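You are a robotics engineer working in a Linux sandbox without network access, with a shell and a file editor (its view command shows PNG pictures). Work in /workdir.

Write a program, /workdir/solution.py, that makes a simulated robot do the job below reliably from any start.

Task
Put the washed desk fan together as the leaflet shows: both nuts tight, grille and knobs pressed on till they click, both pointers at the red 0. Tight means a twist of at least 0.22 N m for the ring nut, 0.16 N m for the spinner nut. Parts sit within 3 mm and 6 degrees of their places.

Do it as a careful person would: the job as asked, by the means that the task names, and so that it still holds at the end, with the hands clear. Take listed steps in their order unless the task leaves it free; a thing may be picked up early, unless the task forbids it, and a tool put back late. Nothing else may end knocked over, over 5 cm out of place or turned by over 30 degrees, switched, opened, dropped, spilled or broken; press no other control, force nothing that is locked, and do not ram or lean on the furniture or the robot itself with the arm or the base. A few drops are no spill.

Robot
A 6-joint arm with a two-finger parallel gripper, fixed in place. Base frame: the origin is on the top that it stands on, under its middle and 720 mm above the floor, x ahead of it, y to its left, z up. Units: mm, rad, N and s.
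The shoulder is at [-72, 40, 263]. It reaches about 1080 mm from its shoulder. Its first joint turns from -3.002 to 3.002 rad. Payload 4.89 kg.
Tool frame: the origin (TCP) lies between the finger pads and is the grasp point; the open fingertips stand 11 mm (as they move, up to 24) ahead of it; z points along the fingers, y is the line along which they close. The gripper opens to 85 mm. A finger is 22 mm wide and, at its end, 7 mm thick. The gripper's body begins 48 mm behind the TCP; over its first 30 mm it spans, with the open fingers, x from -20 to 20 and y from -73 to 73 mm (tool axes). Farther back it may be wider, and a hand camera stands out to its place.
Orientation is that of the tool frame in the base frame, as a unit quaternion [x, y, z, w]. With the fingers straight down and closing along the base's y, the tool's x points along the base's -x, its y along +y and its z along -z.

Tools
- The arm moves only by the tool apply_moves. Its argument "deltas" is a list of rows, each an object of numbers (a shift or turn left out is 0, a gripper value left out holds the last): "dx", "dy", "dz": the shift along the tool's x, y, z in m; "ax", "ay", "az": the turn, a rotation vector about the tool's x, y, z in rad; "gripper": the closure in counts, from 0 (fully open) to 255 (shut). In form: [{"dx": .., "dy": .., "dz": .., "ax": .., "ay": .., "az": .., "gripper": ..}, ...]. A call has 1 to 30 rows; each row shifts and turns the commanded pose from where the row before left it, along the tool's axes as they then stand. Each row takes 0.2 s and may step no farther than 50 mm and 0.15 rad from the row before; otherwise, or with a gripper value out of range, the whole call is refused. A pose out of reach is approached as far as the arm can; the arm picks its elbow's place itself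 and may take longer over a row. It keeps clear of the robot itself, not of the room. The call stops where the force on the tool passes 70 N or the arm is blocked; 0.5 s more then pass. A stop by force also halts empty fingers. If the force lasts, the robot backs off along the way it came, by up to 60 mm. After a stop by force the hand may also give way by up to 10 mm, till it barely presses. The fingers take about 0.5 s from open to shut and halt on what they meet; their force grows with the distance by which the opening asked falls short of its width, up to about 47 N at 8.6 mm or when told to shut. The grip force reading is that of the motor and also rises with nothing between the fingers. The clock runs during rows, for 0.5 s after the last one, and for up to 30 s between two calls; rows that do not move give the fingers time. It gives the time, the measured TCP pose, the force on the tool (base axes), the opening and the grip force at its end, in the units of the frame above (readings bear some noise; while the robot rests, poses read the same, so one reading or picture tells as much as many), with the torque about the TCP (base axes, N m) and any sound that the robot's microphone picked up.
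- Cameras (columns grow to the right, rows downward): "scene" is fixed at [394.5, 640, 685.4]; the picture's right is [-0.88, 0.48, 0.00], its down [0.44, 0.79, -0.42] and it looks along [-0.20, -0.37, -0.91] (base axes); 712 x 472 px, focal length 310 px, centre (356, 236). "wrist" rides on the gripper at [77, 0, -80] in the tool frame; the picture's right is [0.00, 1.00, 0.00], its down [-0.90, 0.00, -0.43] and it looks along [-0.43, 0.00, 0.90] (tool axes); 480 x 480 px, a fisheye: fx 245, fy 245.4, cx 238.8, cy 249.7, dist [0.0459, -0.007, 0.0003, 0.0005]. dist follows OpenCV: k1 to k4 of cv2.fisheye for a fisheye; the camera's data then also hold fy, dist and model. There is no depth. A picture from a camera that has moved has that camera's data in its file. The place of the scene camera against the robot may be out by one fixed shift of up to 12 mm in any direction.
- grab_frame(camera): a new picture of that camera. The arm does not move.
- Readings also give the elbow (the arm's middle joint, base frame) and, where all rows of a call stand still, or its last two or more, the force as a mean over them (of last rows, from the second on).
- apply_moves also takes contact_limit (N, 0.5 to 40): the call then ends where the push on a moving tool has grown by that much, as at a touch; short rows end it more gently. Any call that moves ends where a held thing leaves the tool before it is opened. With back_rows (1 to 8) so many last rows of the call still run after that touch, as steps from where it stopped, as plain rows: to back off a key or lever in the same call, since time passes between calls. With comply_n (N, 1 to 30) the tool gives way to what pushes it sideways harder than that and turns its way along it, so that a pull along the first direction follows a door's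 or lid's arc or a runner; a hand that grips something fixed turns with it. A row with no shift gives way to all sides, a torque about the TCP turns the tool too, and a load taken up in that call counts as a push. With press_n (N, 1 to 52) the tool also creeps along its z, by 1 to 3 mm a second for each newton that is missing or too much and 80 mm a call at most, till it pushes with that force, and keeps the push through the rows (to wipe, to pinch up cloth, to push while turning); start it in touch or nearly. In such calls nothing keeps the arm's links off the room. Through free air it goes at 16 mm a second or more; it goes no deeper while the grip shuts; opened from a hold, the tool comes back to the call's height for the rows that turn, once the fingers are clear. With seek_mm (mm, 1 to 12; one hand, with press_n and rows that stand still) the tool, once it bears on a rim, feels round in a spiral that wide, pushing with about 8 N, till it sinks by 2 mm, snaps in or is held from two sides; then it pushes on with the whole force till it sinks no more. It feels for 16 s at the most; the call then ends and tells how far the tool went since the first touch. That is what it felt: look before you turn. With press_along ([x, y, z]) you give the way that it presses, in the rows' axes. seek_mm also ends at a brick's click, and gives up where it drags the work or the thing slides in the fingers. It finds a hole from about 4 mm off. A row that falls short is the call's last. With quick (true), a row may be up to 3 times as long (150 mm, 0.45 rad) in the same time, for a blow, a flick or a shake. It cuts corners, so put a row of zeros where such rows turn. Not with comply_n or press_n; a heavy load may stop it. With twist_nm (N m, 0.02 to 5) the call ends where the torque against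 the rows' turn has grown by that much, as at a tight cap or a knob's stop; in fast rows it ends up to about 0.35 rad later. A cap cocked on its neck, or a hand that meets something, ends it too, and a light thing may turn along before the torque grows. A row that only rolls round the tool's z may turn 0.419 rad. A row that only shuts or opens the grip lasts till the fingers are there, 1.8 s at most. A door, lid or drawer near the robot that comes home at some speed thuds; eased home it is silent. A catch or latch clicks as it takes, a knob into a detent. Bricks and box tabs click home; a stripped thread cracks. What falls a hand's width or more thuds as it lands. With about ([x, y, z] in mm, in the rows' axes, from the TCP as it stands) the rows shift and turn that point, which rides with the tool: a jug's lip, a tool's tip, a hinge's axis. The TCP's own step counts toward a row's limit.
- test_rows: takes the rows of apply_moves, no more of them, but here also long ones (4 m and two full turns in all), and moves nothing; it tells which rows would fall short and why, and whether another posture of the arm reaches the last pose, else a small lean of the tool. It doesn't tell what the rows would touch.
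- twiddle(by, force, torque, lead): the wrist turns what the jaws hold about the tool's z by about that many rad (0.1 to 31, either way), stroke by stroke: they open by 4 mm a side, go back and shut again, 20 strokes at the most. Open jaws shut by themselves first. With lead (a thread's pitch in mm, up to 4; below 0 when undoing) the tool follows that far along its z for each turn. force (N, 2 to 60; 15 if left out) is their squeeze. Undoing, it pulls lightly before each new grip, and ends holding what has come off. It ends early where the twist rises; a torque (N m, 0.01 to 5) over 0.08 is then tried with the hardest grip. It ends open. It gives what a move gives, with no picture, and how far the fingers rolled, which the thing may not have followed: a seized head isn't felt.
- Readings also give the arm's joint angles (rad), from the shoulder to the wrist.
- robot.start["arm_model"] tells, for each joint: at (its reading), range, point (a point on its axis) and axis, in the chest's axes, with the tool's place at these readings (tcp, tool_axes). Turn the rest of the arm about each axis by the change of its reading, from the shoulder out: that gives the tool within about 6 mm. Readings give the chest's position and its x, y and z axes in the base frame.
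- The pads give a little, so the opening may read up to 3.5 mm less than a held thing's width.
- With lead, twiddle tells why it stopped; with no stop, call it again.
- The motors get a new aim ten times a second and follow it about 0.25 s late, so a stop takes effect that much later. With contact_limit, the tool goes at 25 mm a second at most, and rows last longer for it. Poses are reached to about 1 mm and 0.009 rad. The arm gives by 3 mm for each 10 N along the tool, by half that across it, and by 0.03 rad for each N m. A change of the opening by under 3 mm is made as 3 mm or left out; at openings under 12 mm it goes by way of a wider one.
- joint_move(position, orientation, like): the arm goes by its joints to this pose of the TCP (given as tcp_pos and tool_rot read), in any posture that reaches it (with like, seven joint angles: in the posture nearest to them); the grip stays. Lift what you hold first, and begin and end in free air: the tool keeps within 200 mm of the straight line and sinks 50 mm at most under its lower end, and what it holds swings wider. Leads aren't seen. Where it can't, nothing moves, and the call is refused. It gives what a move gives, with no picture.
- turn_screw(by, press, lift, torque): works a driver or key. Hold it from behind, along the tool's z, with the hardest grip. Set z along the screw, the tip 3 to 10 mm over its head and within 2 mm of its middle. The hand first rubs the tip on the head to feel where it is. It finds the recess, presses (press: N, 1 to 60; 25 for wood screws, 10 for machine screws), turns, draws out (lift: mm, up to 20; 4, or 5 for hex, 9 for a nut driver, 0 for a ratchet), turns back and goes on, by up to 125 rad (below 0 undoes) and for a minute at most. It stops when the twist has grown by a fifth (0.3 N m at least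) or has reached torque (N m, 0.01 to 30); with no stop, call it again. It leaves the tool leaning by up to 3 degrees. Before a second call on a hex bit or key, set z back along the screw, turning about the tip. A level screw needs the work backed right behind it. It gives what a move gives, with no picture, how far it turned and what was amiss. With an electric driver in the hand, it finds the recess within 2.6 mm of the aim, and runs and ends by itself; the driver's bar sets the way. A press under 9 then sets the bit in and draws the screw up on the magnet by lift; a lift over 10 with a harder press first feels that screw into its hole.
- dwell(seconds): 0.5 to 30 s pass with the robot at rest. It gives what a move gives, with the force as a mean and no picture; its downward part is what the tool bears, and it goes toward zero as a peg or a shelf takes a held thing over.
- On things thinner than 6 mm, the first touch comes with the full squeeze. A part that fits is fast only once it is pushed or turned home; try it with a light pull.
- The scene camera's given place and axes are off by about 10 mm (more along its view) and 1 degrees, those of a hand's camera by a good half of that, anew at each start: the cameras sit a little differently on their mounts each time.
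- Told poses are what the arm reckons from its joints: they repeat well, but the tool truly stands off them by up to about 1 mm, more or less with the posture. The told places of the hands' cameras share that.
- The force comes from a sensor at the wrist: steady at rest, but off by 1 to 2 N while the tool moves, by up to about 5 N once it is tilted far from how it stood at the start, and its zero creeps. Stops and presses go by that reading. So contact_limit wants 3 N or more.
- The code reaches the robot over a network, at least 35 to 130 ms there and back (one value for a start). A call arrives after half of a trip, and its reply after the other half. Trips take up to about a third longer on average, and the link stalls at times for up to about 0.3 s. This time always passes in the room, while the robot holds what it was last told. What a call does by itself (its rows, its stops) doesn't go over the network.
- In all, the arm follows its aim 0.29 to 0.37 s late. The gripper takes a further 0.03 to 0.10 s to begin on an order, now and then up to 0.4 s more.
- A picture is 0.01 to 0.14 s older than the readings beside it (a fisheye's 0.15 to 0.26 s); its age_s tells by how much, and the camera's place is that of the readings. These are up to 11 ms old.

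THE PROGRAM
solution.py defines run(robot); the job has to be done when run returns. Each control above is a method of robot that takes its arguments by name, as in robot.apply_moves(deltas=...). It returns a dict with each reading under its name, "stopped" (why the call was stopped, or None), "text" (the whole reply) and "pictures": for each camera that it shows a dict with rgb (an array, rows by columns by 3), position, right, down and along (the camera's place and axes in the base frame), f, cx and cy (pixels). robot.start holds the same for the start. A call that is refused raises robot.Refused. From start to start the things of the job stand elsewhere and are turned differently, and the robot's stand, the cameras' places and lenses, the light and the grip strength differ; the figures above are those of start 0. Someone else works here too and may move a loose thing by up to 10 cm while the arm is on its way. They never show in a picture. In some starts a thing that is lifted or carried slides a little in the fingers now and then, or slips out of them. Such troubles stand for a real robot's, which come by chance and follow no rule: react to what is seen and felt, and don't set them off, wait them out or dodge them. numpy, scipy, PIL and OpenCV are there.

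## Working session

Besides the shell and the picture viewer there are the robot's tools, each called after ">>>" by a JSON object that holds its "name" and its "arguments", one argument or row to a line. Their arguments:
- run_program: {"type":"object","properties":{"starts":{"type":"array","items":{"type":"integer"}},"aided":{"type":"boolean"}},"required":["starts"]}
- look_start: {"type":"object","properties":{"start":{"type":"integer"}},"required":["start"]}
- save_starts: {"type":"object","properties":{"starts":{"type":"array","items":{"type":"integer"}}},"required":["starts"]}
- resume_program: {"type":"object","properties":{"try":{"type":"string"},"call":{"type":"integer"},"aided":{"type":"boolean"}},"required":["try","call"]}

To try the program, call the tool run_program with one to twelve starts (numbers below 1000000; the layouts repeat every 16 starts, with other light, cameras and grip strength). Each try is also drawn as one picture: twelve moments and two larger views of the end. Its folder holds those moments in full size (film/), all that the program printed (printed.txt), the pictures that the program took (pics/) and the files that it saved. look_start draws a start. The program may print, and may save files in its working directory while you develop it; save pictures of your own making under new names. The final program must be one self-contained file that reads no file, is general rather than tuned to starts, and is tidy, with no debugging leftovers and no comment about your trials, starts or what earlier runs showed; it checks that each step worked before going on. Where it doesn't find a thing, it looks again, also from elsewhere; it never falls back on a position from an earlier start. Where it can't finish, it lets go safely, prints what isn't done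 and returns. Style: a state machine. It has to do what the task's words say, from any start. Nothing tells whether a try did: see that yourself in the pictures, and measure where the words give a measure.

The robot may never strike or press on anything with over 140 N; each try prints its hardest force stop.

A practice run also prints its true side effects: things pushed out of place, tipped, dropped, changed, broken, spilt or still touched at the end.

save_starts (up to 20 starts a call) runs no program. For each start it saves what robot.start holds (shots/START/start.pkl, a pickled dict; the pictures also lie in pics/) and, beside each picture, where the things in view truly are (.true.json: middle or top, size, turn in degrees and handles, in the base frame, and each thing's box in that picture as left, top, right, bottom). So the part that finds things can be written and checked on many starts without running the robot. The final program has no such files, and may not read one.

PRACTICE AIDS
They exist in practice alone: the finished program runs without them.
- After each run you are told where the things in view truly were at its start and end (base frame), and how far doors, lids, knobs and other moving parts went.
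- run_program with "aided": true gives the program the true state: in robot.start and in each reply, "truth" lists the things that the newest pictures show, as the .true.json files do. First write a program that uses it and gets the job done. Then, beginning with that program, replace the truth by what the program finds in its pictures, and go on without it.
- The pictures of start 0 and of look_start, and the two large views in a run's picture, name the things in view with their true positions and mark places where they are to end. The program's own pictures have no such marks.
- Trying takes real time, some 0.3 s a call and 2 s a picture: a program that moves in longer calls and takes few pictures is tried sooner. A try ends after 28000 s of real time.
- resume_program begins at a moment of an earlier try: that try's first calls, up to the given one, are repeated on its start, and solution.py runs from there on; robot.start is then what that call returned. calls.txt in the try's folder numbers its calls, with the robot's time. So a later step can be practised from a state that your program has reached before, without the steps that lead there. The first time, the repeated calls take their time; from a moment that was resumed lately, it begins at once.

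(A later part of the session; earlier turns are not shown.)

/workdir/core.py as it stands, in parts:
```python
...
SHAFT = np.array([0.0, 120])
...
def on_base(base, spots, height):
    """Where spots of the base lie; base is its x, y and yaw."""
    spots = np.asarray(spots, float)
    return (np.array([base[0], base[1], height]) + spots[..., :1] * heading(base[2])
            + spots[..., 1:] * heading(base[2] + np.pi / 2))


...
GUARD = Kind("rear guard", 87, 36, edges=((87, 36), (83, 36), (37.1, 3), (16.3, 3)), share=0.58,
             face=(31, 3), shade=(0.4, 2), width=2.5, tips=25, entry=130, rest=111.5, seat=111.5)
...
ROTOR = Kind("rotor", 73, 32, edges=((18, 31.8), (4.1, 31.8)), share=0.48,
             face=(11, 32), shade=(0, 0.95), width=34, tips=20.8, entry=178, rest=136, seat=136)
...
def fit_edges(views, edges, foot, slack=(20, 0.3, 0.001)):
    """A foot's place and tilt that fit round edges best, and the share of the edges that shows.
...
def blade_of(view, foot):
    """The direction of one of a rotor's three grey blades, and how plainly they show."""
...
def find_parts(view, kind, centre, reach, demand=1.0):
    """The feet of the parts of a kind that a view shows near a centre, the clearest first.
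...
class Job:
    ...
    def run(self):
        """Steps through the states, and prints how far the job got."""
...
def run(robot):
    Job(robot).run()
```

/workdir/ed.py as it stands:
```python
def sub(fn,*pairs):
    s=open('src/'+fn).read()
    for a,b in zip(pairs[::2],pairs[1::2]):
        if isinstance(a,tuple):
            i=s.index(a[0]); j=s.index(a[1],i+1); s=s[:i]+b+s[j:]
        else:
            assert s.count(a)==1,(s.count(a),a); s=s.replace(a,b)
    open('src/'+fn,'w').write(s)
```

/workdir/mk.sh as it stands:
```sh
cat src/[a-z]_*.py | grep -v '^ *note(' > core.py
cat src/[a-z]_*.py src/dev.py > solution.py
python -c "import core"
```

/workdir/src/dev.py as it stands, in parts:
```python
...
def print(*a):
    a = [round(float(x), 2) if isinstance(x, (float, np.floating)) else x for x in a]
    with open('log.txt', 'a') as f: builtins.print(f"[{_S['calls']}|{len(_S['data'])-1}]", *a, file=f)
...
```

```bash
cd /workdir && cat src/d_base.py src/e_parts.py; cat src/drop_hook.txt
```

```text
# ---------------------------------------------------------------- the fan's base

# The base's own frame lies midway between the stems, with y toward the motor.
PANEL_TOP, SHAFT_TOP = 28.0, 178.0
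STEMS = np.array([[-42.0, 0], [42.0, 0]])
SHAFT = np.array([0.0, 120])
SCALE = np.array([[0, 21.3], [14.96, 14.55], [20.92, -0.46], [15.37, -15.46]])
DIGITS = np.concatenate([stem + SCALE for stem in STEMS])   # the middles of their ink
# Its panel, knobs, motor and shaft as upright cylinders: spot, top, radius.
BASE_SHAPE = [*(((x, y), PANEL_TOP, 44) for x in (-43, 43) for y in range(8, 165, 39)),
              *((stem, 47, 14) for stem in STEMS),
              (SHAFT, 112, 40), (SHAFT + [38, 0], 112, 22), (SHAFT - [38, 0], 112, 22), (SHAFT, SHAFT_TOP, 16)]


def on_base(base, spots, height):
    """Where spots of the base lie; base is its x, y and yaw."""
    spots = np.asarray(spots, float)
    return (np.array([base[0], base[1], height]) + spots[..., :1] * heading(base[2])
            + spots[..., 1:] * heading(base[2] + np.pi / 2))


def ink(colours, grain):
    """How much darker than the paper round them thin strokes are, from 0 to 1, and that paper."""
    green = blur(colours[..., 1], 0.7) + 8
    paper = cv2.morphologyEx(green, cv2.MORPH_CLOSE, disc(4 / grain))
    return 1 - green / paper, paper


def search_base(view, expected):
    """The base's place, from the pattern of its digits anywhere in a view, or None."""
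    base = None if expected is None else track_base(view, expected)
    if base is not None:
        return base
    grain, half = 1.5, 48
    colours, clear, places = view.plan(np.r_[view.eye[:2], PANEL_TOP], view.eye[2], grain)
    marks, paper = ink(colours, grain)
    marks = blur(marks * clear * (paper > 0.6 * cv2.dilate(paper, disc(15 / grain))), 1.2)
    xx, yy, xy = (cv2.Sobel(marks, -1, *order) for order in ((2, 0), (0, 2), (1, 1)))
    dots = np.maximum(-(xx + yy) / 2 - np.hypot((xx - yy) / 2, xy), 0)
    dots = blur(dots / (dots + 0.1), 1)
    dots += 0.003 * (np.indices(dots.shape).sum(0) % 2)   # keeps blank areas from matching
    matches = []
    for yaw in np.arange(-np.pi, np.pi, np.radians(3)):
        pattern = np.zeros((2 * half + 1,) * 2, np.float32)
        for x, y, _ in on_base([0, 0, yaw], DIGITS, 0) / grain + half:
            pattern[round(y), round(x)] = 1
        _, score, _, (column, row) = cv2.minMaxLoc(cv2.matchTemplate(dots, blur(pattern, 2), cv2.TM_CCOEFF_NORMED))
        matches.append((score, *places[row + half, column + half, :2], yaw))
    for _, *guess in sorted(matches, reverse=True)[:12]:
        base = track_base(view, np.array(guess), least=7 if expected is None else 6)
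        if base is not None:
            return base
    return None


def read_digits(view, base):
    """The indices and the pixels of the digits that show near their expected places."""
    grain, found = 0.3, {}
    for index, digit in enumerate(on_base(base, DIGITS, PANEL_TOP)):
        colours, clear, places = view.plan(digit, 12, grain, base[2])
        (marks, paper), middle = ink(colours, grain), digit
        bright = paper > 0.55 * np.percentile(paper, 80)
        for _ in range(5):
            offset = (places - middle) @ turn([0, 0, base[2]])
            spread = np.hypot(offset[..., 0] / 5.2, offset[..., 1] / 6.5)
            strokes = marks * bright * (spread < 1)
            weight = np.maximum(strokes - 0.3 * strokes.max(), 1e-9)
            middle = np.tensordot(weight, places, 2) / weight.sum()
        if (clear & bright)[spread < 0.7].all() and strokes.max() > 0.15 and distance(middle, digit) < 6:
            found[index] = view.project(middle)
    return list(found), np.array(list(found.values()))


def digit_errors(view, base, digits, height=PANEL_TOP):
    """By how many pixels a base's digits miss those that were read."""
    indices, pixels = digits
    return (view.project(on_base(base, DIGITS[indices], height)) - pixels).ravel()


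def track_base(view, base, least=6):
    """The base's place refined from a guess, or None if too few of its digits are there."""
    for _ in range(2):
        digits = read_digits(view, base)
        if len(digits[0]) < least:
            return None
        base = least_squares(lambda guess: digit_errors(view, guess, digits), base, loss="soft_l1", f_scale=0.2).x
    misses = least_squares(lambda guess: digit_errors(view, guess, digits, guess[3]), np.r_[base, PANEL_TOP],
                           loss="soft_l1", f_scale=0.2).fun
    return base if np.sum(np.hypot(misses[::2], misses[1::2]) < 1.1) >= least else None


def calibrate(views, base):
    """The camera's mount and the base's place that fit all views; each round reads more of them."""
    state = np.r_[np.zeros(6), base]
    for loss in ("soft_l1", "cauchy", "cauchy"):
        guesses = [search_base(view, state[6:]) for view in views]
        seen = [(view, read_digits(view, guess)) for view, guess in zip(views, guesses) if guess is not None]

        def errors(state):
            for view in views:
                view.set_mount(state[:6])
            return np.concatenate([state[:6] * [0.02, 0.02, 0.01, 10, 10, 10]]
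                                  + [digit_errors(view, state[6:], digits) for view, digits in seen])

        state = least_squares(errors, state, loss=loss, f_scale=0.4, x_scale="jac").x
        agreeing = np.sum(np.abs(errors(state)[6:]) < 0.7) / DIGITS.size
        note('   views', len(seen), agreeing)
    if agreeing < 0.55 * len(views):
        raise Trouble("the views of the base's scales don't agree")
    return state[:6], state[6:]


# ---------------------------------------------------------------- the parts

@dataclass(frozen=True)
class Kind:
    """A kind of part. Its own heights count from its foot, those of its place from the table."""
    name: str
    radius: float
    height: float
    edges: tuple        # its round edges: radius, height
    share: float        # how much of them has to show
    face: tuple         # a circle on its top that shows its colour: radius, height
    shade: tuple        # the least and the most brightness there, white being 1
    width: float        # between the fingers
    tips: float         # the height of the fingertips on it
    entry: float        # where its foot begins to need guiding
    rest: float         # where its foot rests before it is fastened
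    seat: float         # where its foot ends
    tint: tuple = (1, 1, 1)
    torque: float = 0.0   # at which a nut is tight, in N m


KNOB = Kind("knob", 14, 19, edges=((13.2, 17.7), (13.7, 0)), share=0.45,
            face=(9, 18), shade=(0, 0.75), width=27.8, tips=5, entry=40, rest=29, seat=28)
GUARD = Kind("rear guard", 87, 36, edges=((87, 36), (83, 36), (37.1, 3), (16.3, 3)), share=0.58,
             face=(31, 3), shade=(0.4, 2), width=2.5, tips=25, entry=130, rest=111.5, seat=111.5)
RING = Kind("ring nut", 24, 16, edges=((16.2, 15.5), (21.8, 15.2)), share=0.45,
            face=(19, 15.5), shade=(0.15, 1.15), width=46.2, tips=4, entry=130, rest=122, seat=115,
            tint=(0.98, 1, 1.04), torque=0.22)
ROTOR = Kind("rotor", 73, 32, edges=((18, 31.8), (4.1, 31.8)), share=0.48,
             face=(11, 32), shade=(0, 0.95), width=34, tips=20.8, entry=178, rest=136, seat=136)
SPINNER = Kind("spinner nut", 15, 17, edges=((13.8, 10.8), (13.8, 0)), share=0.4,
               face=(7, 15), shade=(0.1, 1.0), width=28.5, tips=3.5, entry=178, rest=176, seat=168,
               tint=(1.65, 1, 0.52), torque=0.16)
GRILLE = Kind("front grille", 91, 72, edges=((90.9, 37.5), (20.8, 68.3)), share=0.49,
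              face=(12, 71), shade=(0, 0.85), width=41, tips=60, entry=148, rest=141, seat=140)


def edge_field(colours, clear):
    """Each cell's edge direction as a doubled angle, with a size from 0 (flat) to 1."""
    shades = np.sqrt(blur(colours, 0.8))
    slope = cv2.Sobel(shades, -1, 1, 0) + 1j * cv2.Sobel(shades, -1, 0, 1)
    power = (np.abs(slope) ** 2).sum(-1)
    return (slope ** 2).sum(-1) / (power + 6 * np.percentile(power[clear], 30) + 0.1) * clear


def round_spots(view, edges, centre, reach):
    """The feet near a centre where most of these round edges show, the best first."""
    grain = max(view.eye[2] - centre[2], 100) / 300
    score = 0
    for radius, height in (edge for edge in edges if edge[1]):
        border = int(radius / grain) + 3
        colours, clear, places = view.plan(centre + UP[:3] * height, (int(reach / grain) + border) * grain, grain)
        if not clear.any():
            return []
        edge, inner = edge_field(colours, clear), np.s_[border:-border, border:-border]
        y, x = np.mgrid[-border:border + 1, -border:border + 1]
        ring = np.exp(-(np.hypot(x, y) - radius / grain) ** 2)
        wanted = ring * np.exp(2j * np.arctan2(y, x)) / ring.sum()
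        score = score + sum(cv2.filter2D(part(edge), -1, part(wanted)) for part in (np.real, np.imag))[inner]
    peaks = score == ndimage.maximum_filter(score, int(12 / grain))
    return [np.r_[spot[:2], centre[2]] for spot in places[inner][peaks][np.argsort(-score[peaks])]]


def fit_edges(views, edges, foot, slack=(20, 0.3, 0.001)):
    """A foot's place and tilt that fit round edges best, and the share of the edges that shows.

    slack tells how far the foot given may be off: sideways, in height and in tilt.
    """
    rings = [(radius, height, angle) for radius, height in edges
             for angle in np.linspace(0, 2 * np.pi, 24 + int(radius), endpoint=False)
             if height or heading(angle) @ (views[-1].eye - foot) > 2 * radius]
    radius, height, angle = np.array(rings).T

    def outline(state, ahead=0.0):
        points = radius[:, None] * heading(angle + ahead) + height[:, None] * UP[:3]
        return np.array([view.project(state[:3] + points @ turn([*state[3:], 0]).T) for view in views])

    state = start = np.r_[foot, 0, 0]
    for reach in (4, 2.5, 2.5):
        pixels = outline(state)
        normal = (outline(state, 0.01) - pixels)[..., ::-1] * [1, -1]
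        normal /= np.linalg.norm(normal, axis=-1, keepdims=True)
        steps = np.arange(-reach - 0.7, reach + 0.75, 0.1)
        lines = pixels[:, :, None] + steps[:, None] * normal[:, :, None]
        colours, clear = map(np.array, zip(*(view.sample(line) for view, line in zip(views, lines))))
        shades = ndimage.gaussian_filter1d(np.sqrt(colours), 3, axis=2)
        contrast = np.linalg.norm(shades[:, :, 14:] - shades[:, :, :-14], axis=-1)
        shift, clear = steps[7:-7][contrast.argmax(-1)], clear.all(-1)
        seen = clear & (contrast.max(-1) > 0.25) & (np.abs(shift) < reach - 0.05)

        def misses(state):
            return (((outline(state) - pixels) * normal).sum(-1) - shift)[seen]

        def errors(state):
            miss = misses(state)
            return np.r_[np.sign(miss) * np.sqrt(np.log1p((miss / 0.5) ** 2)),
                         2 * (state - start) / np.repeat(slack, [2, 1, 2])]

        state = least_squares(errors, state, x_scale=[1, 1, 1, 0.01, 0.01], max_nfev=25).x
    return state[:3], state[3:], np.sum(np.abs(misses(state)) < 0.9) / max(clear.sum(), 0.4 * clear.size)


def around(view, foot, radii, height):
    """The colours on circles round a foot, at each degree, and whether they are in clear view."""
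    circles = np.array(radii)[:, None, None] * heading(np.radians(np.arange(360.0)))
    return view.sample(view.project(foot + UP[:3] * height + circles))


def fine_detail(colours, clear, degrees):
    """What is left of the colours on circles without changes slower than so many degrees."""
    shades = np.log(colours + 10)
    clear = ndimage.minimum_filter1d(clear, 3 * degrees, mode="wrap")
    return (shades - ndimage.gaussian_filter1d(shades, degrees, axis=1, mode="wrap")) * clear[..., None]


def pointer_of(view, foot):
    """The direction of a knob's white pointer, and how plainly it shows, 1 being enough."""
    colours, clear = around(view, foot, np.arange(7, 12.1, 0.5), KNOB.height)
    shade = ndimage.gaussian_filter1d((colours.min(-1) * clear).mean(0), 3, mode="wrap")
    ground, peak = np.median(shade), shade.argmax()
    offsets = np.arange(-30, 31)
    stripe = np.maximum(shade[(peak + offsets) % 360] - (ground + shade[peak]) / 2, 0)
    narrow = not (stripe[0] or stripe[-1])
    return (np.radians(peak + stripe @ offsets / (stripe.sum() + 1e-9)),
            narrow * (shade[peak] - ground) / (0.8 * ground + 5))


def blade_of(view, foot):
    """The direction of one of a rotor's three grey blades, and how plainly they show."""
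    colours, clear = around(view, foot, np.arange(36, 61, 4), ROTOR.height / 2)
    if clear.mean() < 0.4:
        return 0.0, 0.0
    paint = np.ptp(colours / view.white, axis=-1) + 0.2 * (colours / view.white).max(-1)
    grey = (paint[clear].mean() - paint) * clear
    wave = np.mean(grey * np.exp(3j * np.radians(np.arange(360)))) / clear.mean()
    return np.angle(wave) / 3, abs(wave) / max(0.41 * grey.std(), 0.02)


def lobe_of(view, foot):
    """The direction of one of a ring nut's twelve lobes, and how plainly they show."""
    colours, clear = around(view, foot, [21.7, 22.3, 22.9], RING.height - 0.5)
    waves = np.fft.rfft(fine_detail(colours, clear, 12).mean(0), axis=0)
    power = (np.abs(waves) ** 2).sum(-1) + 1e-9
    return -np.angle(waves[12, 0]) / 12, power[11:14].sum() / (0.45 * power.sum())


def guard_turn(before, after):
    """How far the guard's 36 spokes turned between two sightings, each a view and its foot."""
    waves = [np.fft.rfft(fine_detail(*around(view, foot, np.arange(41.0, 62), 2.5), 4), axis=1)[:, 30:43]
             for view, foot in (before, after)]
    return np.angle(np.sum(waves[0] * waves[1].conj())) / 36


def looks_like(view, kind, foot, demand):
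    """Whether what stands at a place has the colour and the marks of a kind of part."""
    colours, clear = around(view, foot, [kind.face[0], kind.radius + 9], kind.face[1])
    colours = (colours + 4) / view.white
    shade = colours[..., 1]
    off_tint = np.linalg.norm(np.log(colours / shade[..., None] / kind.tint), axis=-1)
    alike = (clear & (off_tint < (0.4 if kind is SPINNER else 0.17))
             & (shade > kind.shade[0] * demand) & (shade < kind.shade[1] / demand))
    if alike[0].sum() < max(0.65 * clear[0].sum(), 100):
        return False
    blends = np.linalg.norm(np.log(colours[1] / np.median(colours[0, alike[0]], 0)), axis=-1) < 0.25
    if kind in (KNOB, SPINNER) and np.sum(alike[1] & blends) > 0.3 * clear[1].sum():
        return False
    mark = {KNOB: pointer_of, ROTOR: blade_of, RING: lobe_of}.get(kind)
    return mark is None or mark(view, foot)[1] > demand


def find_parts(view, kind, centre, reach, demand=1.0):
    """The feet of the parts of a kind that a view shows near a centre, the clearest first.

    A demand below 1 makes do with fainter signs of them.
    """
    spots = [centre, *round_spots(view, kind.edges, centre, reach)[:40 if kind is KNOB else 8]]
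    fits = [fit_edges([view], kind.edges, spot) for spot in spots if looks_like(view, kind, spot, demand)]
    feet = []
    for foot, _, share in sorted(fits, key=lambda fit: -fit[2]):
        if share > kind.share * demand and all(distance(foot, other) > kind.radius for other in feet):
            feet.append(foot)
    return feet


def clutter(view, kind, foot, yaws):
    """For each yaw, how much lies where the fingers come down and close.

    Fingers that come down on unlike colours have a tray's rim between them.
    """
    colours, _, places = view.plan(foot + UP[:3] * 8, kind.radius + 25, 0.6)
    shades = np.log(blur(colours, 1.2) + 10)
    slope = np.linalg.norm(np.gradient(shades, axis=(0, 1)), axis=(0, 3))
    beside = np.linalg.norm((places - foot)[..., :2], axis=-1) > kind.radius + 3
    costs = []
    for yaw in yaws:
        along, across = ((places - foot) @ heading(angle) for angle in (yaw, yaw + np.pi / 2))
        landing = (np.abs(along) < 14) & (np.abs(np.abs(across) - kind.radius - 9) < 6)
        closing = (np.abs(along) < 11) & (np.abs(across) < kind.radius + 9) & beside
        unlike = np.ptp(shades[landing & (across > 0)].mean(0) - shades[landing & (across < 0)].mean(0))
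        costs.append(np.percentile(slope[landing | closing], 97) + max(unlike - 0.1, 0))
    return np.array(costs) - min(costs)


DROPS = {0: 4, 1: 4}; LAST_STEP = 2
_send = Arm.send
def send(self, rows, **k):
    job = _S['job']
    if job and job.hold and _S.get('left') is not None and not k and 'gripper' not in rows[0]:
        if _S['left'] < len(rows):
            n = _S['left']; _S['left'] = None
            counts = int(255 * (1 - (self.width + 5) / 85))
            _send(self, rows[:n] + [dict(rows[n], gripper=counts)] + rows[n + 1:n + 3]); self.aim = self.pose
            print('DROP', job.step, job.held_foot()); self.grip(0); self.robot.dwell(seconds=3)
            raise Trouble('forced drop')
        _S['left'] -= len(rows)
    return _send(self, rows, **k)
Arm.send = send
_place = Job.place
def place(self):
    _S['left'] = None
    if DROPS.get(self.step):
        DROPS[self.step] -= 1; self.troubles = 0
        _S['left'] = int(np.random.default_rng(int(abs(self.foot[0]) * 1000)).integers(0, 36 if self.step < 2 else 24))
    return _place(self)
Job.place = place
_lower = Job.lower
def lower(self, pose):
    _S['left'] = None; return _lower(self, pose)
Job.lower = lower
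_find = Job.find
def find(self):
    if self.step >= LAST_STEP: return None
    if self.troubles: print('LIES', [(t['centre'], t['tilt']) for x in _S['data'][-2:-1] for t in x['truth'] if self.kind.name in t['name']])
    return _find(self)
Job.find = find
TRIES = 3
```

```bash
cd /workdir && cat ds.py | head -60; ls -d */ | head; ls -d */0[34][0-9]_* | tail -40; cat src/dev.py
```

```text
import pickle,os,numpy as np,core
np.set_printoptions(suppress=True,linewidth=200,precision=2)
S=(2,3,5,9,11,12,14,26)
def get(s):
    m,d=pickle.load(open(f'runs/015_start{s}/data.pkl','rb'))
    fn=f'runs/015_start{s}/cal.pkl'
    if not os.path.exists(fn):
        views=[core.View(x['picture'],x['pose'],x['opening'],np.zeros(6)) for x in d[:9]]
        pickle.dump(core.calibrate(views,core.search_base(views[0],None)),open(fn,'wb'))
    m,b,_=pickle.load(open(fn,'rb'))
    for x in d: x['view']=core.View(x['picture'],x['pose'],x['opening'],m)
    return m,b,d
def target(x):
    name=x['tag'].split(' ',1)[1]
    ts=[t for t in x['truth'] if t['name']==name]
    ref=x['view'].eye if x['tag'].startswith('over') else x['pose']
    return min(ts,key=lambda t:np.linalg.norm(np.array(t['centre'][:2])-ref[:2]))
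import cv2
def over(v,edges,f,w,size=380,tilt=(0,0),gain=1.6):
    q=v.project(f+[0,0,edges[0][1]/2]); s=size/(2*w)
    M=np.array([[s,0,size/2-s*q[0]],[0,s,size/2-s*q[1]]])
    im=cv2.warpAffine(np.clip(v.rgb*gain,0,255).astype(np.uint8),M,(size,size),flags=cv2.INTER_CUBIC)
    for r,h in edges:
        a=np.linspace(0,2*np.pi,36 if r<40 else 90)
        for k in v.project(f+(r*core.heading(a)+[0,0,h])@core.turn([*tilt,0]).T)*s+M[:,2]: cv2.circle(im,(int(round(k[0])),int(round(k[1]))),1,(255,0,0),-1)
    return im
import util
def old(fn):
    p,d=util.load('runs/'+fn+'.pkl'); l=d['last']; j=l['joint angles']
    pose=core.pose_of(l['tcp_pos'],core.Rotation.from_quat(l['tool_rot']).as_matrix(),j[0]-j[6])
    return core.View(p,pose,l['width'],np.load('m8.npy')),[t for t in d['truth'] if 'foot_top_z' in t]
def truebase(T):
    t=[t for t in T if 'fan base' in t['name']][0]; y=np.radians(t['yaw'])
    return np.r_[core.on_base([*t['centre'][:2],y],[0,-85.8],0)[:2],y]
def run(name):
    import glob
    m,w,d=pickle.load(open(sorted(glob.glob(f'runs/{name}/data.pkl'))[-1],'rb'))
    class L(dict):
        def __missing__(x,k): return core.View(x['picture'],x['pose'],x['opening'],m,w)
    return [L(x) for x in d]
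def sheet(d,idx,n=4,k=1,fn='pics/v.png'):
    im=util.grid([d[i]['picture']['rgb'] for i in idx],n)
    util.save(cv2.resize(im,None,fx=k,fy=k,interpolation=cv2.INTER_AREA),fn)
pics/
runs/
shots/
src/
src_bak_033/
start0/
runs/035_start58
runs/035_start59
runs/035_start60
runs/036_start61
runs/036_start62
runs/036_start63
runs/036_start64
runs/036_start65
runs/036_start66
runs/036_start67
runs/036_start68
runs/036_start69
runs/036_start70
runs/036_start71
runs/036_start72
runs/037_start73
runs/037_start74
runs/037_start75
runs/037_start76
runs/037_start77
runs/037_start78
runs/037_start79
runs/037_start80
runs/037_start81
runs/037_start82
runs/037_start83
runs/037_start84
runs/038_start75
runs/039_start0
runs/039_start1
runs/039_start11
runs/039_start2
runs/039_start3
runs/039_start9
runs/040_start0
runs/040_start1
runs/040_start11
runs/040_start2
runs/040_start3
runs/040_start9


import pickle, builtins, traceback
np.set_printoptions(suppress=True, linewidth=250, precision=2, legacy='1.25')
_S = dict(truth=[], data=[], calls=0, job=None)
def print(*a):
    a = [round(float(x), 2) if isinstance(x, (float, np.floating)) else x for x in a]
    with open('log.txt', 'a') as f: builtins.print(f"[{_S['calls']}|{len(_S['data'])-1}]", *a, file=f)
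note = print
def truth(kind, near):
    T = [t for t in _S['truth'] if (kind.name if kind else 'fan base') in t['name']]
    if not T: return ''
    t = min(T, key=lambda t: distance(t['centre'], near)); c = np.r_[t['centre'][:2], t['foot_top_z'][0]]
    if kind is ROTOR: c += turn([0, 0, np.radians(t['yaw'])]) @ [-2.1, 4.5, 0]
    return f"T{c.round(1)} yaw {t['yaw']} tilt {t['tilt']}"
class Spy:
    def __init__(self, robot): self.r = robot; self.start = robot.start; self.Refused = robot.Refused
    def __getattr__(self, name):
        def call(**k):
            r = getattr(self.r, name)(**k); _S['calls'] += 1; job = _S['job']
            if name == 'grab_frame':
                _S['truth'] = [t for t in r.get('truth', []) if 'foot_top_z' in t]
                _S['data'].append(dict(picture=r['pictures']['wrist'], pose=job.arm.pose, opening=job.arm.width, truth=_S['truth'], step=job.step, base=job.base, held=job.held_foot() if job.hold else None, tag=' '.join(f.name for f in traceback.extract_stack()[-6:-2])))
            elif r.get('heard'): print('HEARD', r['heard'])
            if r.get('stopped') and 'as much as was asked' not in r['stopped'] and name == 'apply_moves': print('STOP', r['stopped'][:110], r['tcp_pos'])
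            return r
        return call
def run(robot):
    job = _S['job'] = Job(Spy(robot))
    try: job.run()
    except Exception: print(traceback.format_exc()); raise
    finally: pickle.dump((job.mount, job.white, _S['data']), open('data.pkl', 'wb'))
```

```bash
cd /workdir && cat > t20.py <<'E'
import ds,core,glob,numpy as np,os
from core import *
for r in sorted(glob.glob('runs/036_*')+glob.glob('runs/033_*')+glob.glob('runs/040_*')):
    try: d=ds.run(os.path.basename(r))
    except Exception as e: print(r,e); continue
    last=None;out=[]
    for i,x in enumerate(d):
        if x['step']!=4: continue
        if 'find' in x['tag']: last=x
        if 'pick' in x['tag']:
            v=last['view']; ft=find_parts(v,ROTOR,np.r_[v.eye[:2],4],60)
            if ft: out.append(('rel',round(float(np.degrees(x['pose'][3]-blade_of(v,ft[0])[0])%120))))
        if 'line_up' in x['tag'] and x['held'][2]>190:
            out.append(round(float(fit_edges([x['view']],GUARD.edges[:2],on_base(x['base'],SHAFT,GUARD.seat))[2]),2))
    print(r,out)
E
python t20.py
```

```text
runs/033_start44 [('rel', 65), 0.68]
runs/033_start45 [('rel', 65), 0.66]
runs/033_start46 [('rel', 65), 0.69]
runs/033_start47 [('rel', 65), 0.75]
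runs/033_start48 [('rel', 65), 0.68]
runs/033_start49 [('rel', 65), 0.69]
runs/033_start50 [('rel', 65), 0.67]
runs/033_start51 [('rel', 65), ('rel', 65), 0.63]
runs/033_start52 [('rel', 65), 0.71]
runs/033_start53 [('rel', 65), 0.67]
runs/036_start61 [('rel', 65), 0.69]
runs/036_start62 [('rel', 65), 0.66]
runs/036_start63 [('rel', 65), 0.77]
runs/036_start64 [('rel', 65), 0.7]
runs/036_start65 [('rel', 65), 0.71]
runs/036_start66 [('rel', 65), 0.72]
runs/036_start67 [('rel', 65), 0.7]
runs/036_start68 [('rel', 65), 0.69]
runs/036_start69 [('rel', 65), 0.65]
runs/036_start70 [('rel', 65), 0.64]
runs/036_start71 [('rel', 65), 0.72]
runs/036_start72 [('rel', 65), 0.73]
runs/040_start0 [('rel', 65), ('rel', 65), ('rel', 65), 0.63]
runs/040_start1 [('rel', 65), ('rel', 65), ('rel', 65), 0.72]
runs/040_start11 [('rel', 65), ('rel', 65), ('rel', 65), 0.67]
runs/040_start2 [('rel', 65), ('rel', 65), ('rel', 65), 0.69]
runs/040_start3 []
runs/040_start9 [('rel', 65), ('rel', 5), ('rel', 5), 0.47, ('rel', 5), 0.46, ('rel', 5), 0.42]
```

```bash
cd /workdir && python - <<'E'
from ed import sub
sub('f_job.py', """        if kind is ROTOR:
            yaws = blade_of(self.overhead, self.foot)[0] + np.radians(np.arange(5, 360, 60))""",
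"""        if kind is ROTOR:   # with one blade toward the camera, the guard's rim stays in view
            yaws = blade_of(self.overhead, self.foot)[0] + np.radians([65, 185, 305])""")
E
sh mk.sh; sed -e 's/^DROPS = .*/DROPS = {4: 3}; LAST_STEP = 5/; s/36 if self.step < 2 else 24/8/; s/^TRIES = 3/TRIES = 4/; s/integers(0,/integers(2,/' src/drop_hook.txt >> solution.py; awk 'length>120' core.py; tail -35 solution.py | head -3
```

```text
    except Exception: print(traceback.format_exc()); raise
    finally: pickle.dump((job.mount, job.white, _S['data']), open('data.pkl', 'wb'))
DROPS = {4: 3}; LAST_STEP = 5
```

>>> {"name": "run_program", "arguments": {
  "starts": [9,4,6,13],
  "aided": true
}}

```text
start 9: the program ran to its end; ended at 806 s after 362 calls; force stops 0; side effects: none; picture: runs/041_start9/film.png
truly, at the start (base frame, mm): desk fan base middle [466.0, 286.0, 89.0], turned 6.0 degrees; rear guard middle [760.0, 236.0, 22.0], turned -2.0 degrees; three-winged rotor middle [249.0, 427.0, 20.0], turned -158.0 degrees; pointer knob middle [919.0, 396.0, 10.0], turned -144.0 degrees; pointer knob middle [767.0, 454.0, 14.0], turned -177.0 degrees; ring nut middle [643.0, 438.0, 12.0], turned -140.0 degrees; spinner nut middle [71.0, 456.0, 13.0], turned -11.0 degrees; front grille middle [138.0, 270.0, 40.0], turned -178.0 degrees; teal parts tray middle [186.0, 336.0, 7.0], turned -178.0 degrees
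truly, at the end (base frame, mm): desk fan base middle [461.0, 288.0, 89.0], turned 6.0 degrees; rear guard middle [459.0, 322.0, 130.0], turned -162.0 degrees; three-winged rotor middle [456.0, 326.0, 152.0], turned -178.0 degrees; pointer knob middle [428.0, 198.0, 38.0], turned 7.0 degrees; pointer knob middle [511.0, 206.0, 38.0], turned 5.0 degrees; ring nut middle [458.0, 321.0, 123.0], turned -162.0 degrees; spinner nut middle [71.0, 456.0, 13.0], turned -11.0 degrees; front grille middle [138.0, 270.0, 40.0], turned -178.0 degrees; blue parts tray middle [744.0, 320.0, 7.0], turned 179.0 degrees; teal parts tray middle [186.0, 336.0, 7.0], turned -178.0 degrees; desk fan leaflet middle [530.0, -50.0, 133.0], turned -169.0 degrees

start 4: the program ran to its end; ended at 792 s after 350 calls; force stops 0; side effects: none; picture: runs/041_start4/film.png
truly, at the start (base frame, mm): desk fan base middle [453.0, 360.0, 89.0], turned 179.0 degrees; rear guard middle [798.0, 276.0, 22.0], turned 179.0 degrees; three-winged rotor middle [259.0, 420.0, 20.0], turned -161.0 degrees; pointer knob middle [898.0, 421.0, 14.0], turned 154.0 degrees; pointer knob middle [842.0, 438.0, 14.0], turned 64.0 degrees; ring nut middle [672.0, 370.0, 12.0], turned 173.0 degrees; spinner nut middle [64.0, 415.0, 13.0], turned 97.0 degrees; front grille middle [141.0, 268.0, 40.0], turned 179.0 degrees; teal parts tray middle [192.0, 332.0, 7.0], turned 179.0 degrees
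truly, at the end (base frame, mm): desk fan base middle [450.0, 356.0, 89.0], turned 172.0 degrees; rear guard middle [445.0, 322.0, 130.0], turned -175.0 degrees; three-winged rotor middle [444.0, 327.0, 152.0], turned -179.0 degrees; pointer knob middle [503.0, 436.0, 38.0], turned 172.0 degrees; pointer knob middle [420.0, 447.0, 38.0], turned 173.0 degrees; ring nut middle [445.0, 322.0, 123.0], turned -136.0 degrees; spinner nut middle [64.0, 415.0, 13.0], turned 97.0 degrees; front grille middle [141.0, 268.0, 40.0], turned 179.0 degrees; blue parts tray middle [759.0, 332.0, 7.0], turned 179.0 degrees; desk fan leaflet middle [566.0, 23.0, 133.0], turned 173.0 degrees; teal parts tray middle [192.0, 332.0, 7.0], turned 179.0 degrees

start 6: the program ran to its end; ended at 781 s after 339 calls; force stops 0; side effects: none; picture: runs/041_start6/film.png
truly, at the start (base frame, mm): desk fan base middle [470.0, 338.0, 89.0], turned -172.0 degrees; rear guard middle [810.0, 272.0, 22.0], turned -175.0 degrees; three-winged rotor middle [248.0, 437.0, 20.0], turned -158.0 degrees; pointer knob middle [834.0, 472.0, 14.0], turned 86.0 degrees; pointer knob middle [781.0, 437.0, 14.0], turned 25.0 degrees; ring nut middle [692.0, 396.0, 12.0], turned -83.0 degrees; spinner nut middle [74.0, 434.0, 13.0], turned -151.0 degrees; front grille middle [136.0, 280.0, 40.0], turned -178.0 degrees; teal parts tray middle [184.0, 346.0, 7.0], turned -178.0 degrees
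truly, at the end (base frame, mm): desk fan base middle [467.0, 336.0, 89.0], turned -175.0 degrees; rear guard middle [470.0, 302.0, 130.0], turned -162.0 degrees; three-winged rotor middle [468.0, 307.0, 152.0], turned 180.0 degrees; pointer knob middle [417.0, 418.0, 38.0], turned -174.0 degrees; pointer knob middle [501.0, 425.0, 38.0], turned -174.0 degrees; ring nut middle [470.0, 302.0, 123.0], turned -46.0 degrees; spinner nut middle [74.0, 434.0, 13.0], turned -151.0 degrees; front grille middle [136.0, 280.0, 40.0], turned -178.0 degrees; blue parts tray middle [765.0, 323.0, 7.0], turned -175.0 degrees; desk fan leaflet middle [462.0, -10.0, 133.0], turned -176.0 degrees; teal parts tray middle [184.0, 347.0, 7.0], turned -178.0 degrees

start 13: the program ran to its end; ended at 705 s after 314 calls; force stops 0; side effects: none; picture: runs/041_start13/film.png
truly, at the start (base frame, mm): desk fan base middle [472.0, 358.0, 89.0], turned -179.0 degrees; rear guard middle [816.0, 246.0, 22.0], turned -63.0 degrees; three-winged rotor middle [271.0, 418.0, 20.0], turned -163.0 degrees; pointer knob middle [863.0, 456.0, 14.0], turned 171.0 degrees; pointer knob middle [748.0, 408.0, 14.0], turned -91.0 degrees; ring nut middle [641.0, 436.0, 12.0], turned 60.0 degrees; spinner nut middle [85.0, 452.0, 13.0], turned 90.0 degrees; front grille middle [146.0, 272.0, 40.0], turned 177.0 degrees; teal parts tray middle [199.0, 333.0, 7.0], turned 177.0 degrees
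truly, at the end (base frame, mm): desk fan base middle [469.0, 354.0, 89.0], turned 177.0 degrees; rear guard middle [466.0, 320.0, 130.0], turned -58.0 degrees; three-winged rotor middle [465.0, 325.0, 152.0], turned -180.0 degrees; pointer knob middle [516.0, 438.0, 38.0], turned 175.0 degrees; pointer knob middle [432.0, 443.0, 38.0], turned 176.0 degrees; ring nut middle [467.0, 321.0, 123.0], turned 82.0 degrees; spinner nut middle [85.0, 453.0, 13.0], turned 90.0 degrees; front grille middle [146.0, 272.0, 40.0], turned 177.0 degrees; blue parts tray middle [752.0, 348.0, 7.0], turned 175.0 degrees; teal parts tray middle [200.0, 334.0, 7.0], turned 177.0 degrees
```

```bash
cd /workdir && for s in 9 4 6 13; do echo == $s; grep -E "DROP|LIES|place:|pick:|find:|fasten:|recover:|survey:|Not done|put together" runs/041_start$s/log.txt | cut -c1-150; done
```

```text
== 9
[256|52] pick: the rotor is no longer where it was
[266|56] LIES [([219.0, 421.0, 20.0], 0)]
[278|58] DROP 4 [249.12 414.51 125.97]
[280|58] place: forced drop
[290|62] LIES [([221.0, 420.0, 20.0], 0)]
[302|64] DROP 4 [259.26 411.88 156.59]
[304|64] place: forced drop
[314|68] LIES [([224.0, 425.0, 20.0], 0)]
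[326|70] DROP 4 [255.99 416.75 129.92]
[328|70] place: forced drop
[338|74] LIES [([232.0, 424.0, 20.0], 0)]
[362|79] Not done: spinner nut, front grille
== 4
[265|52] DROP 4 [318.89 397.36 198.01]
[267|52] place: forced drop
[277|56] LIES [([242.0, 422.0, 20.0], 0)]
[289|58] DROP 4 [285.85 406.24 190.13]
[291|58] place: forced drop
[301|62] LIES [([247.0, 411.0, 20.0], 0)]
[313|64] DROP 4 [368.15 369.09 197.87]
[315|64] place: forced drop
[325|68] LIES [([292.0, 402.0, 20.0], 0)]
[350|73] Not done: spinner nut, front grille
== 6
[242|49] DROP 4 [277.59 425.23 126.64]
[244|49] place: forced drop
[254|53] LIES [([248.0, 438.0, 20.0], 0)]
[278|61] DROP 4 [293.34 419.18 187.04]
[280|61] place: forced drop
[290|65] LIES [([269.0, 433.0, 20.0], 0)]
[302|67] DROP 4 [378.89 376.77 197.66]
[304|67] place: forced drop
[314|71] LIES [([245.0, 406.0, 20.0], 0)]
[339|76] Not done: spinner nut, front grille
== 13
[229|47] DROP 4 [285.01 411.72 131.47]
[231|47] place: forced drop
[241|51] LIES [([271.0, 418.0, 20.0], 0)]
[253|53] DROP 4 [335.19 395.73 198.99]
[255|53] place: forced drop
[265|57] LIES [([285.0, 417.0, 20.0], 0)]
[277|59] DROP 4 [323.69 402.14 175.64]
[279|59] place: forced drop
[289|63] LIES [([285.0, 418.0, 20.0], 0)]
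[314|68] Not done: spinner nut, front grille
```

```bash
cd /workdir && sh mk.sh && cp core.py solution.py && cp core.py final_v2.py && grep -nE "note\(|truth|pickle|open\(" solution.py; awk 'length>120' solution.py; wc -l solution.py; diff final_v1.py solution.py; python -m pyflakes solution.py 2>/dev/null; tail -4 solution.py
```

```text
1202 solution.py
343c343
< PANEL_TOP = 28.0
---
> PANEL_TOP, SHAFT_TOP = 28.0, 178.0
347a348,351
> # Its panel, knobs, motor and shaft as upright cylinders: spot, top, radius.
> BASE_SHAPE = [*(((x, y), PANEL_TOP, 44) for x in (-43, 43) for y in range(8, 165, 39)),
>               *((stem, 47, 14) for stem in STEMS),
>               (SHAFT, 112, 40), (SHAFT + [38, 0], 112, 22), (SHAFT - [38, 0], 112, 22), (SHAFT, SHAFT_TOP, 16)]
655d658
< SHAFT_TOP = 178.0
867,869c870
<         fan = [((0, 30), PANEL_TOP, 100), (SHAFT, PANEL_TOP, 115), *((stem, 47, 14) for stem in STEMS),
<                (SHAFT, 112, 40), (SHAFT + [38, 0], 112, 22), (SHAFT - [38, 0], 112, 22), (SHAFT, SHAFT_TOP, 16)]
<         fan += [(SHAFT, kind.seat + kind.height, kind.radius) for kind in ORDER[2:self.step + self.placed]]
---
>         fan = BASE_SHAPE + [(SHAFT, kind.seat + kind.height, kind.radius) for kind in ORDER[2:self.step + self.placed]]
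992,993c993,994
<         if kind is ROTOR:
<             yaws = blade_of(self.overhead, self.foot)[0] + np.radians(np.arange(5, 360, 60))
---
>         if kind is ROTOR:   # with one blade toward the camera, the guard's rim stays in view
>             yaws = blade_of(self.overhead, self.foot)[0] + np.radians([65, 185, 305])


def run(robot):
    Job(robot).run()
```

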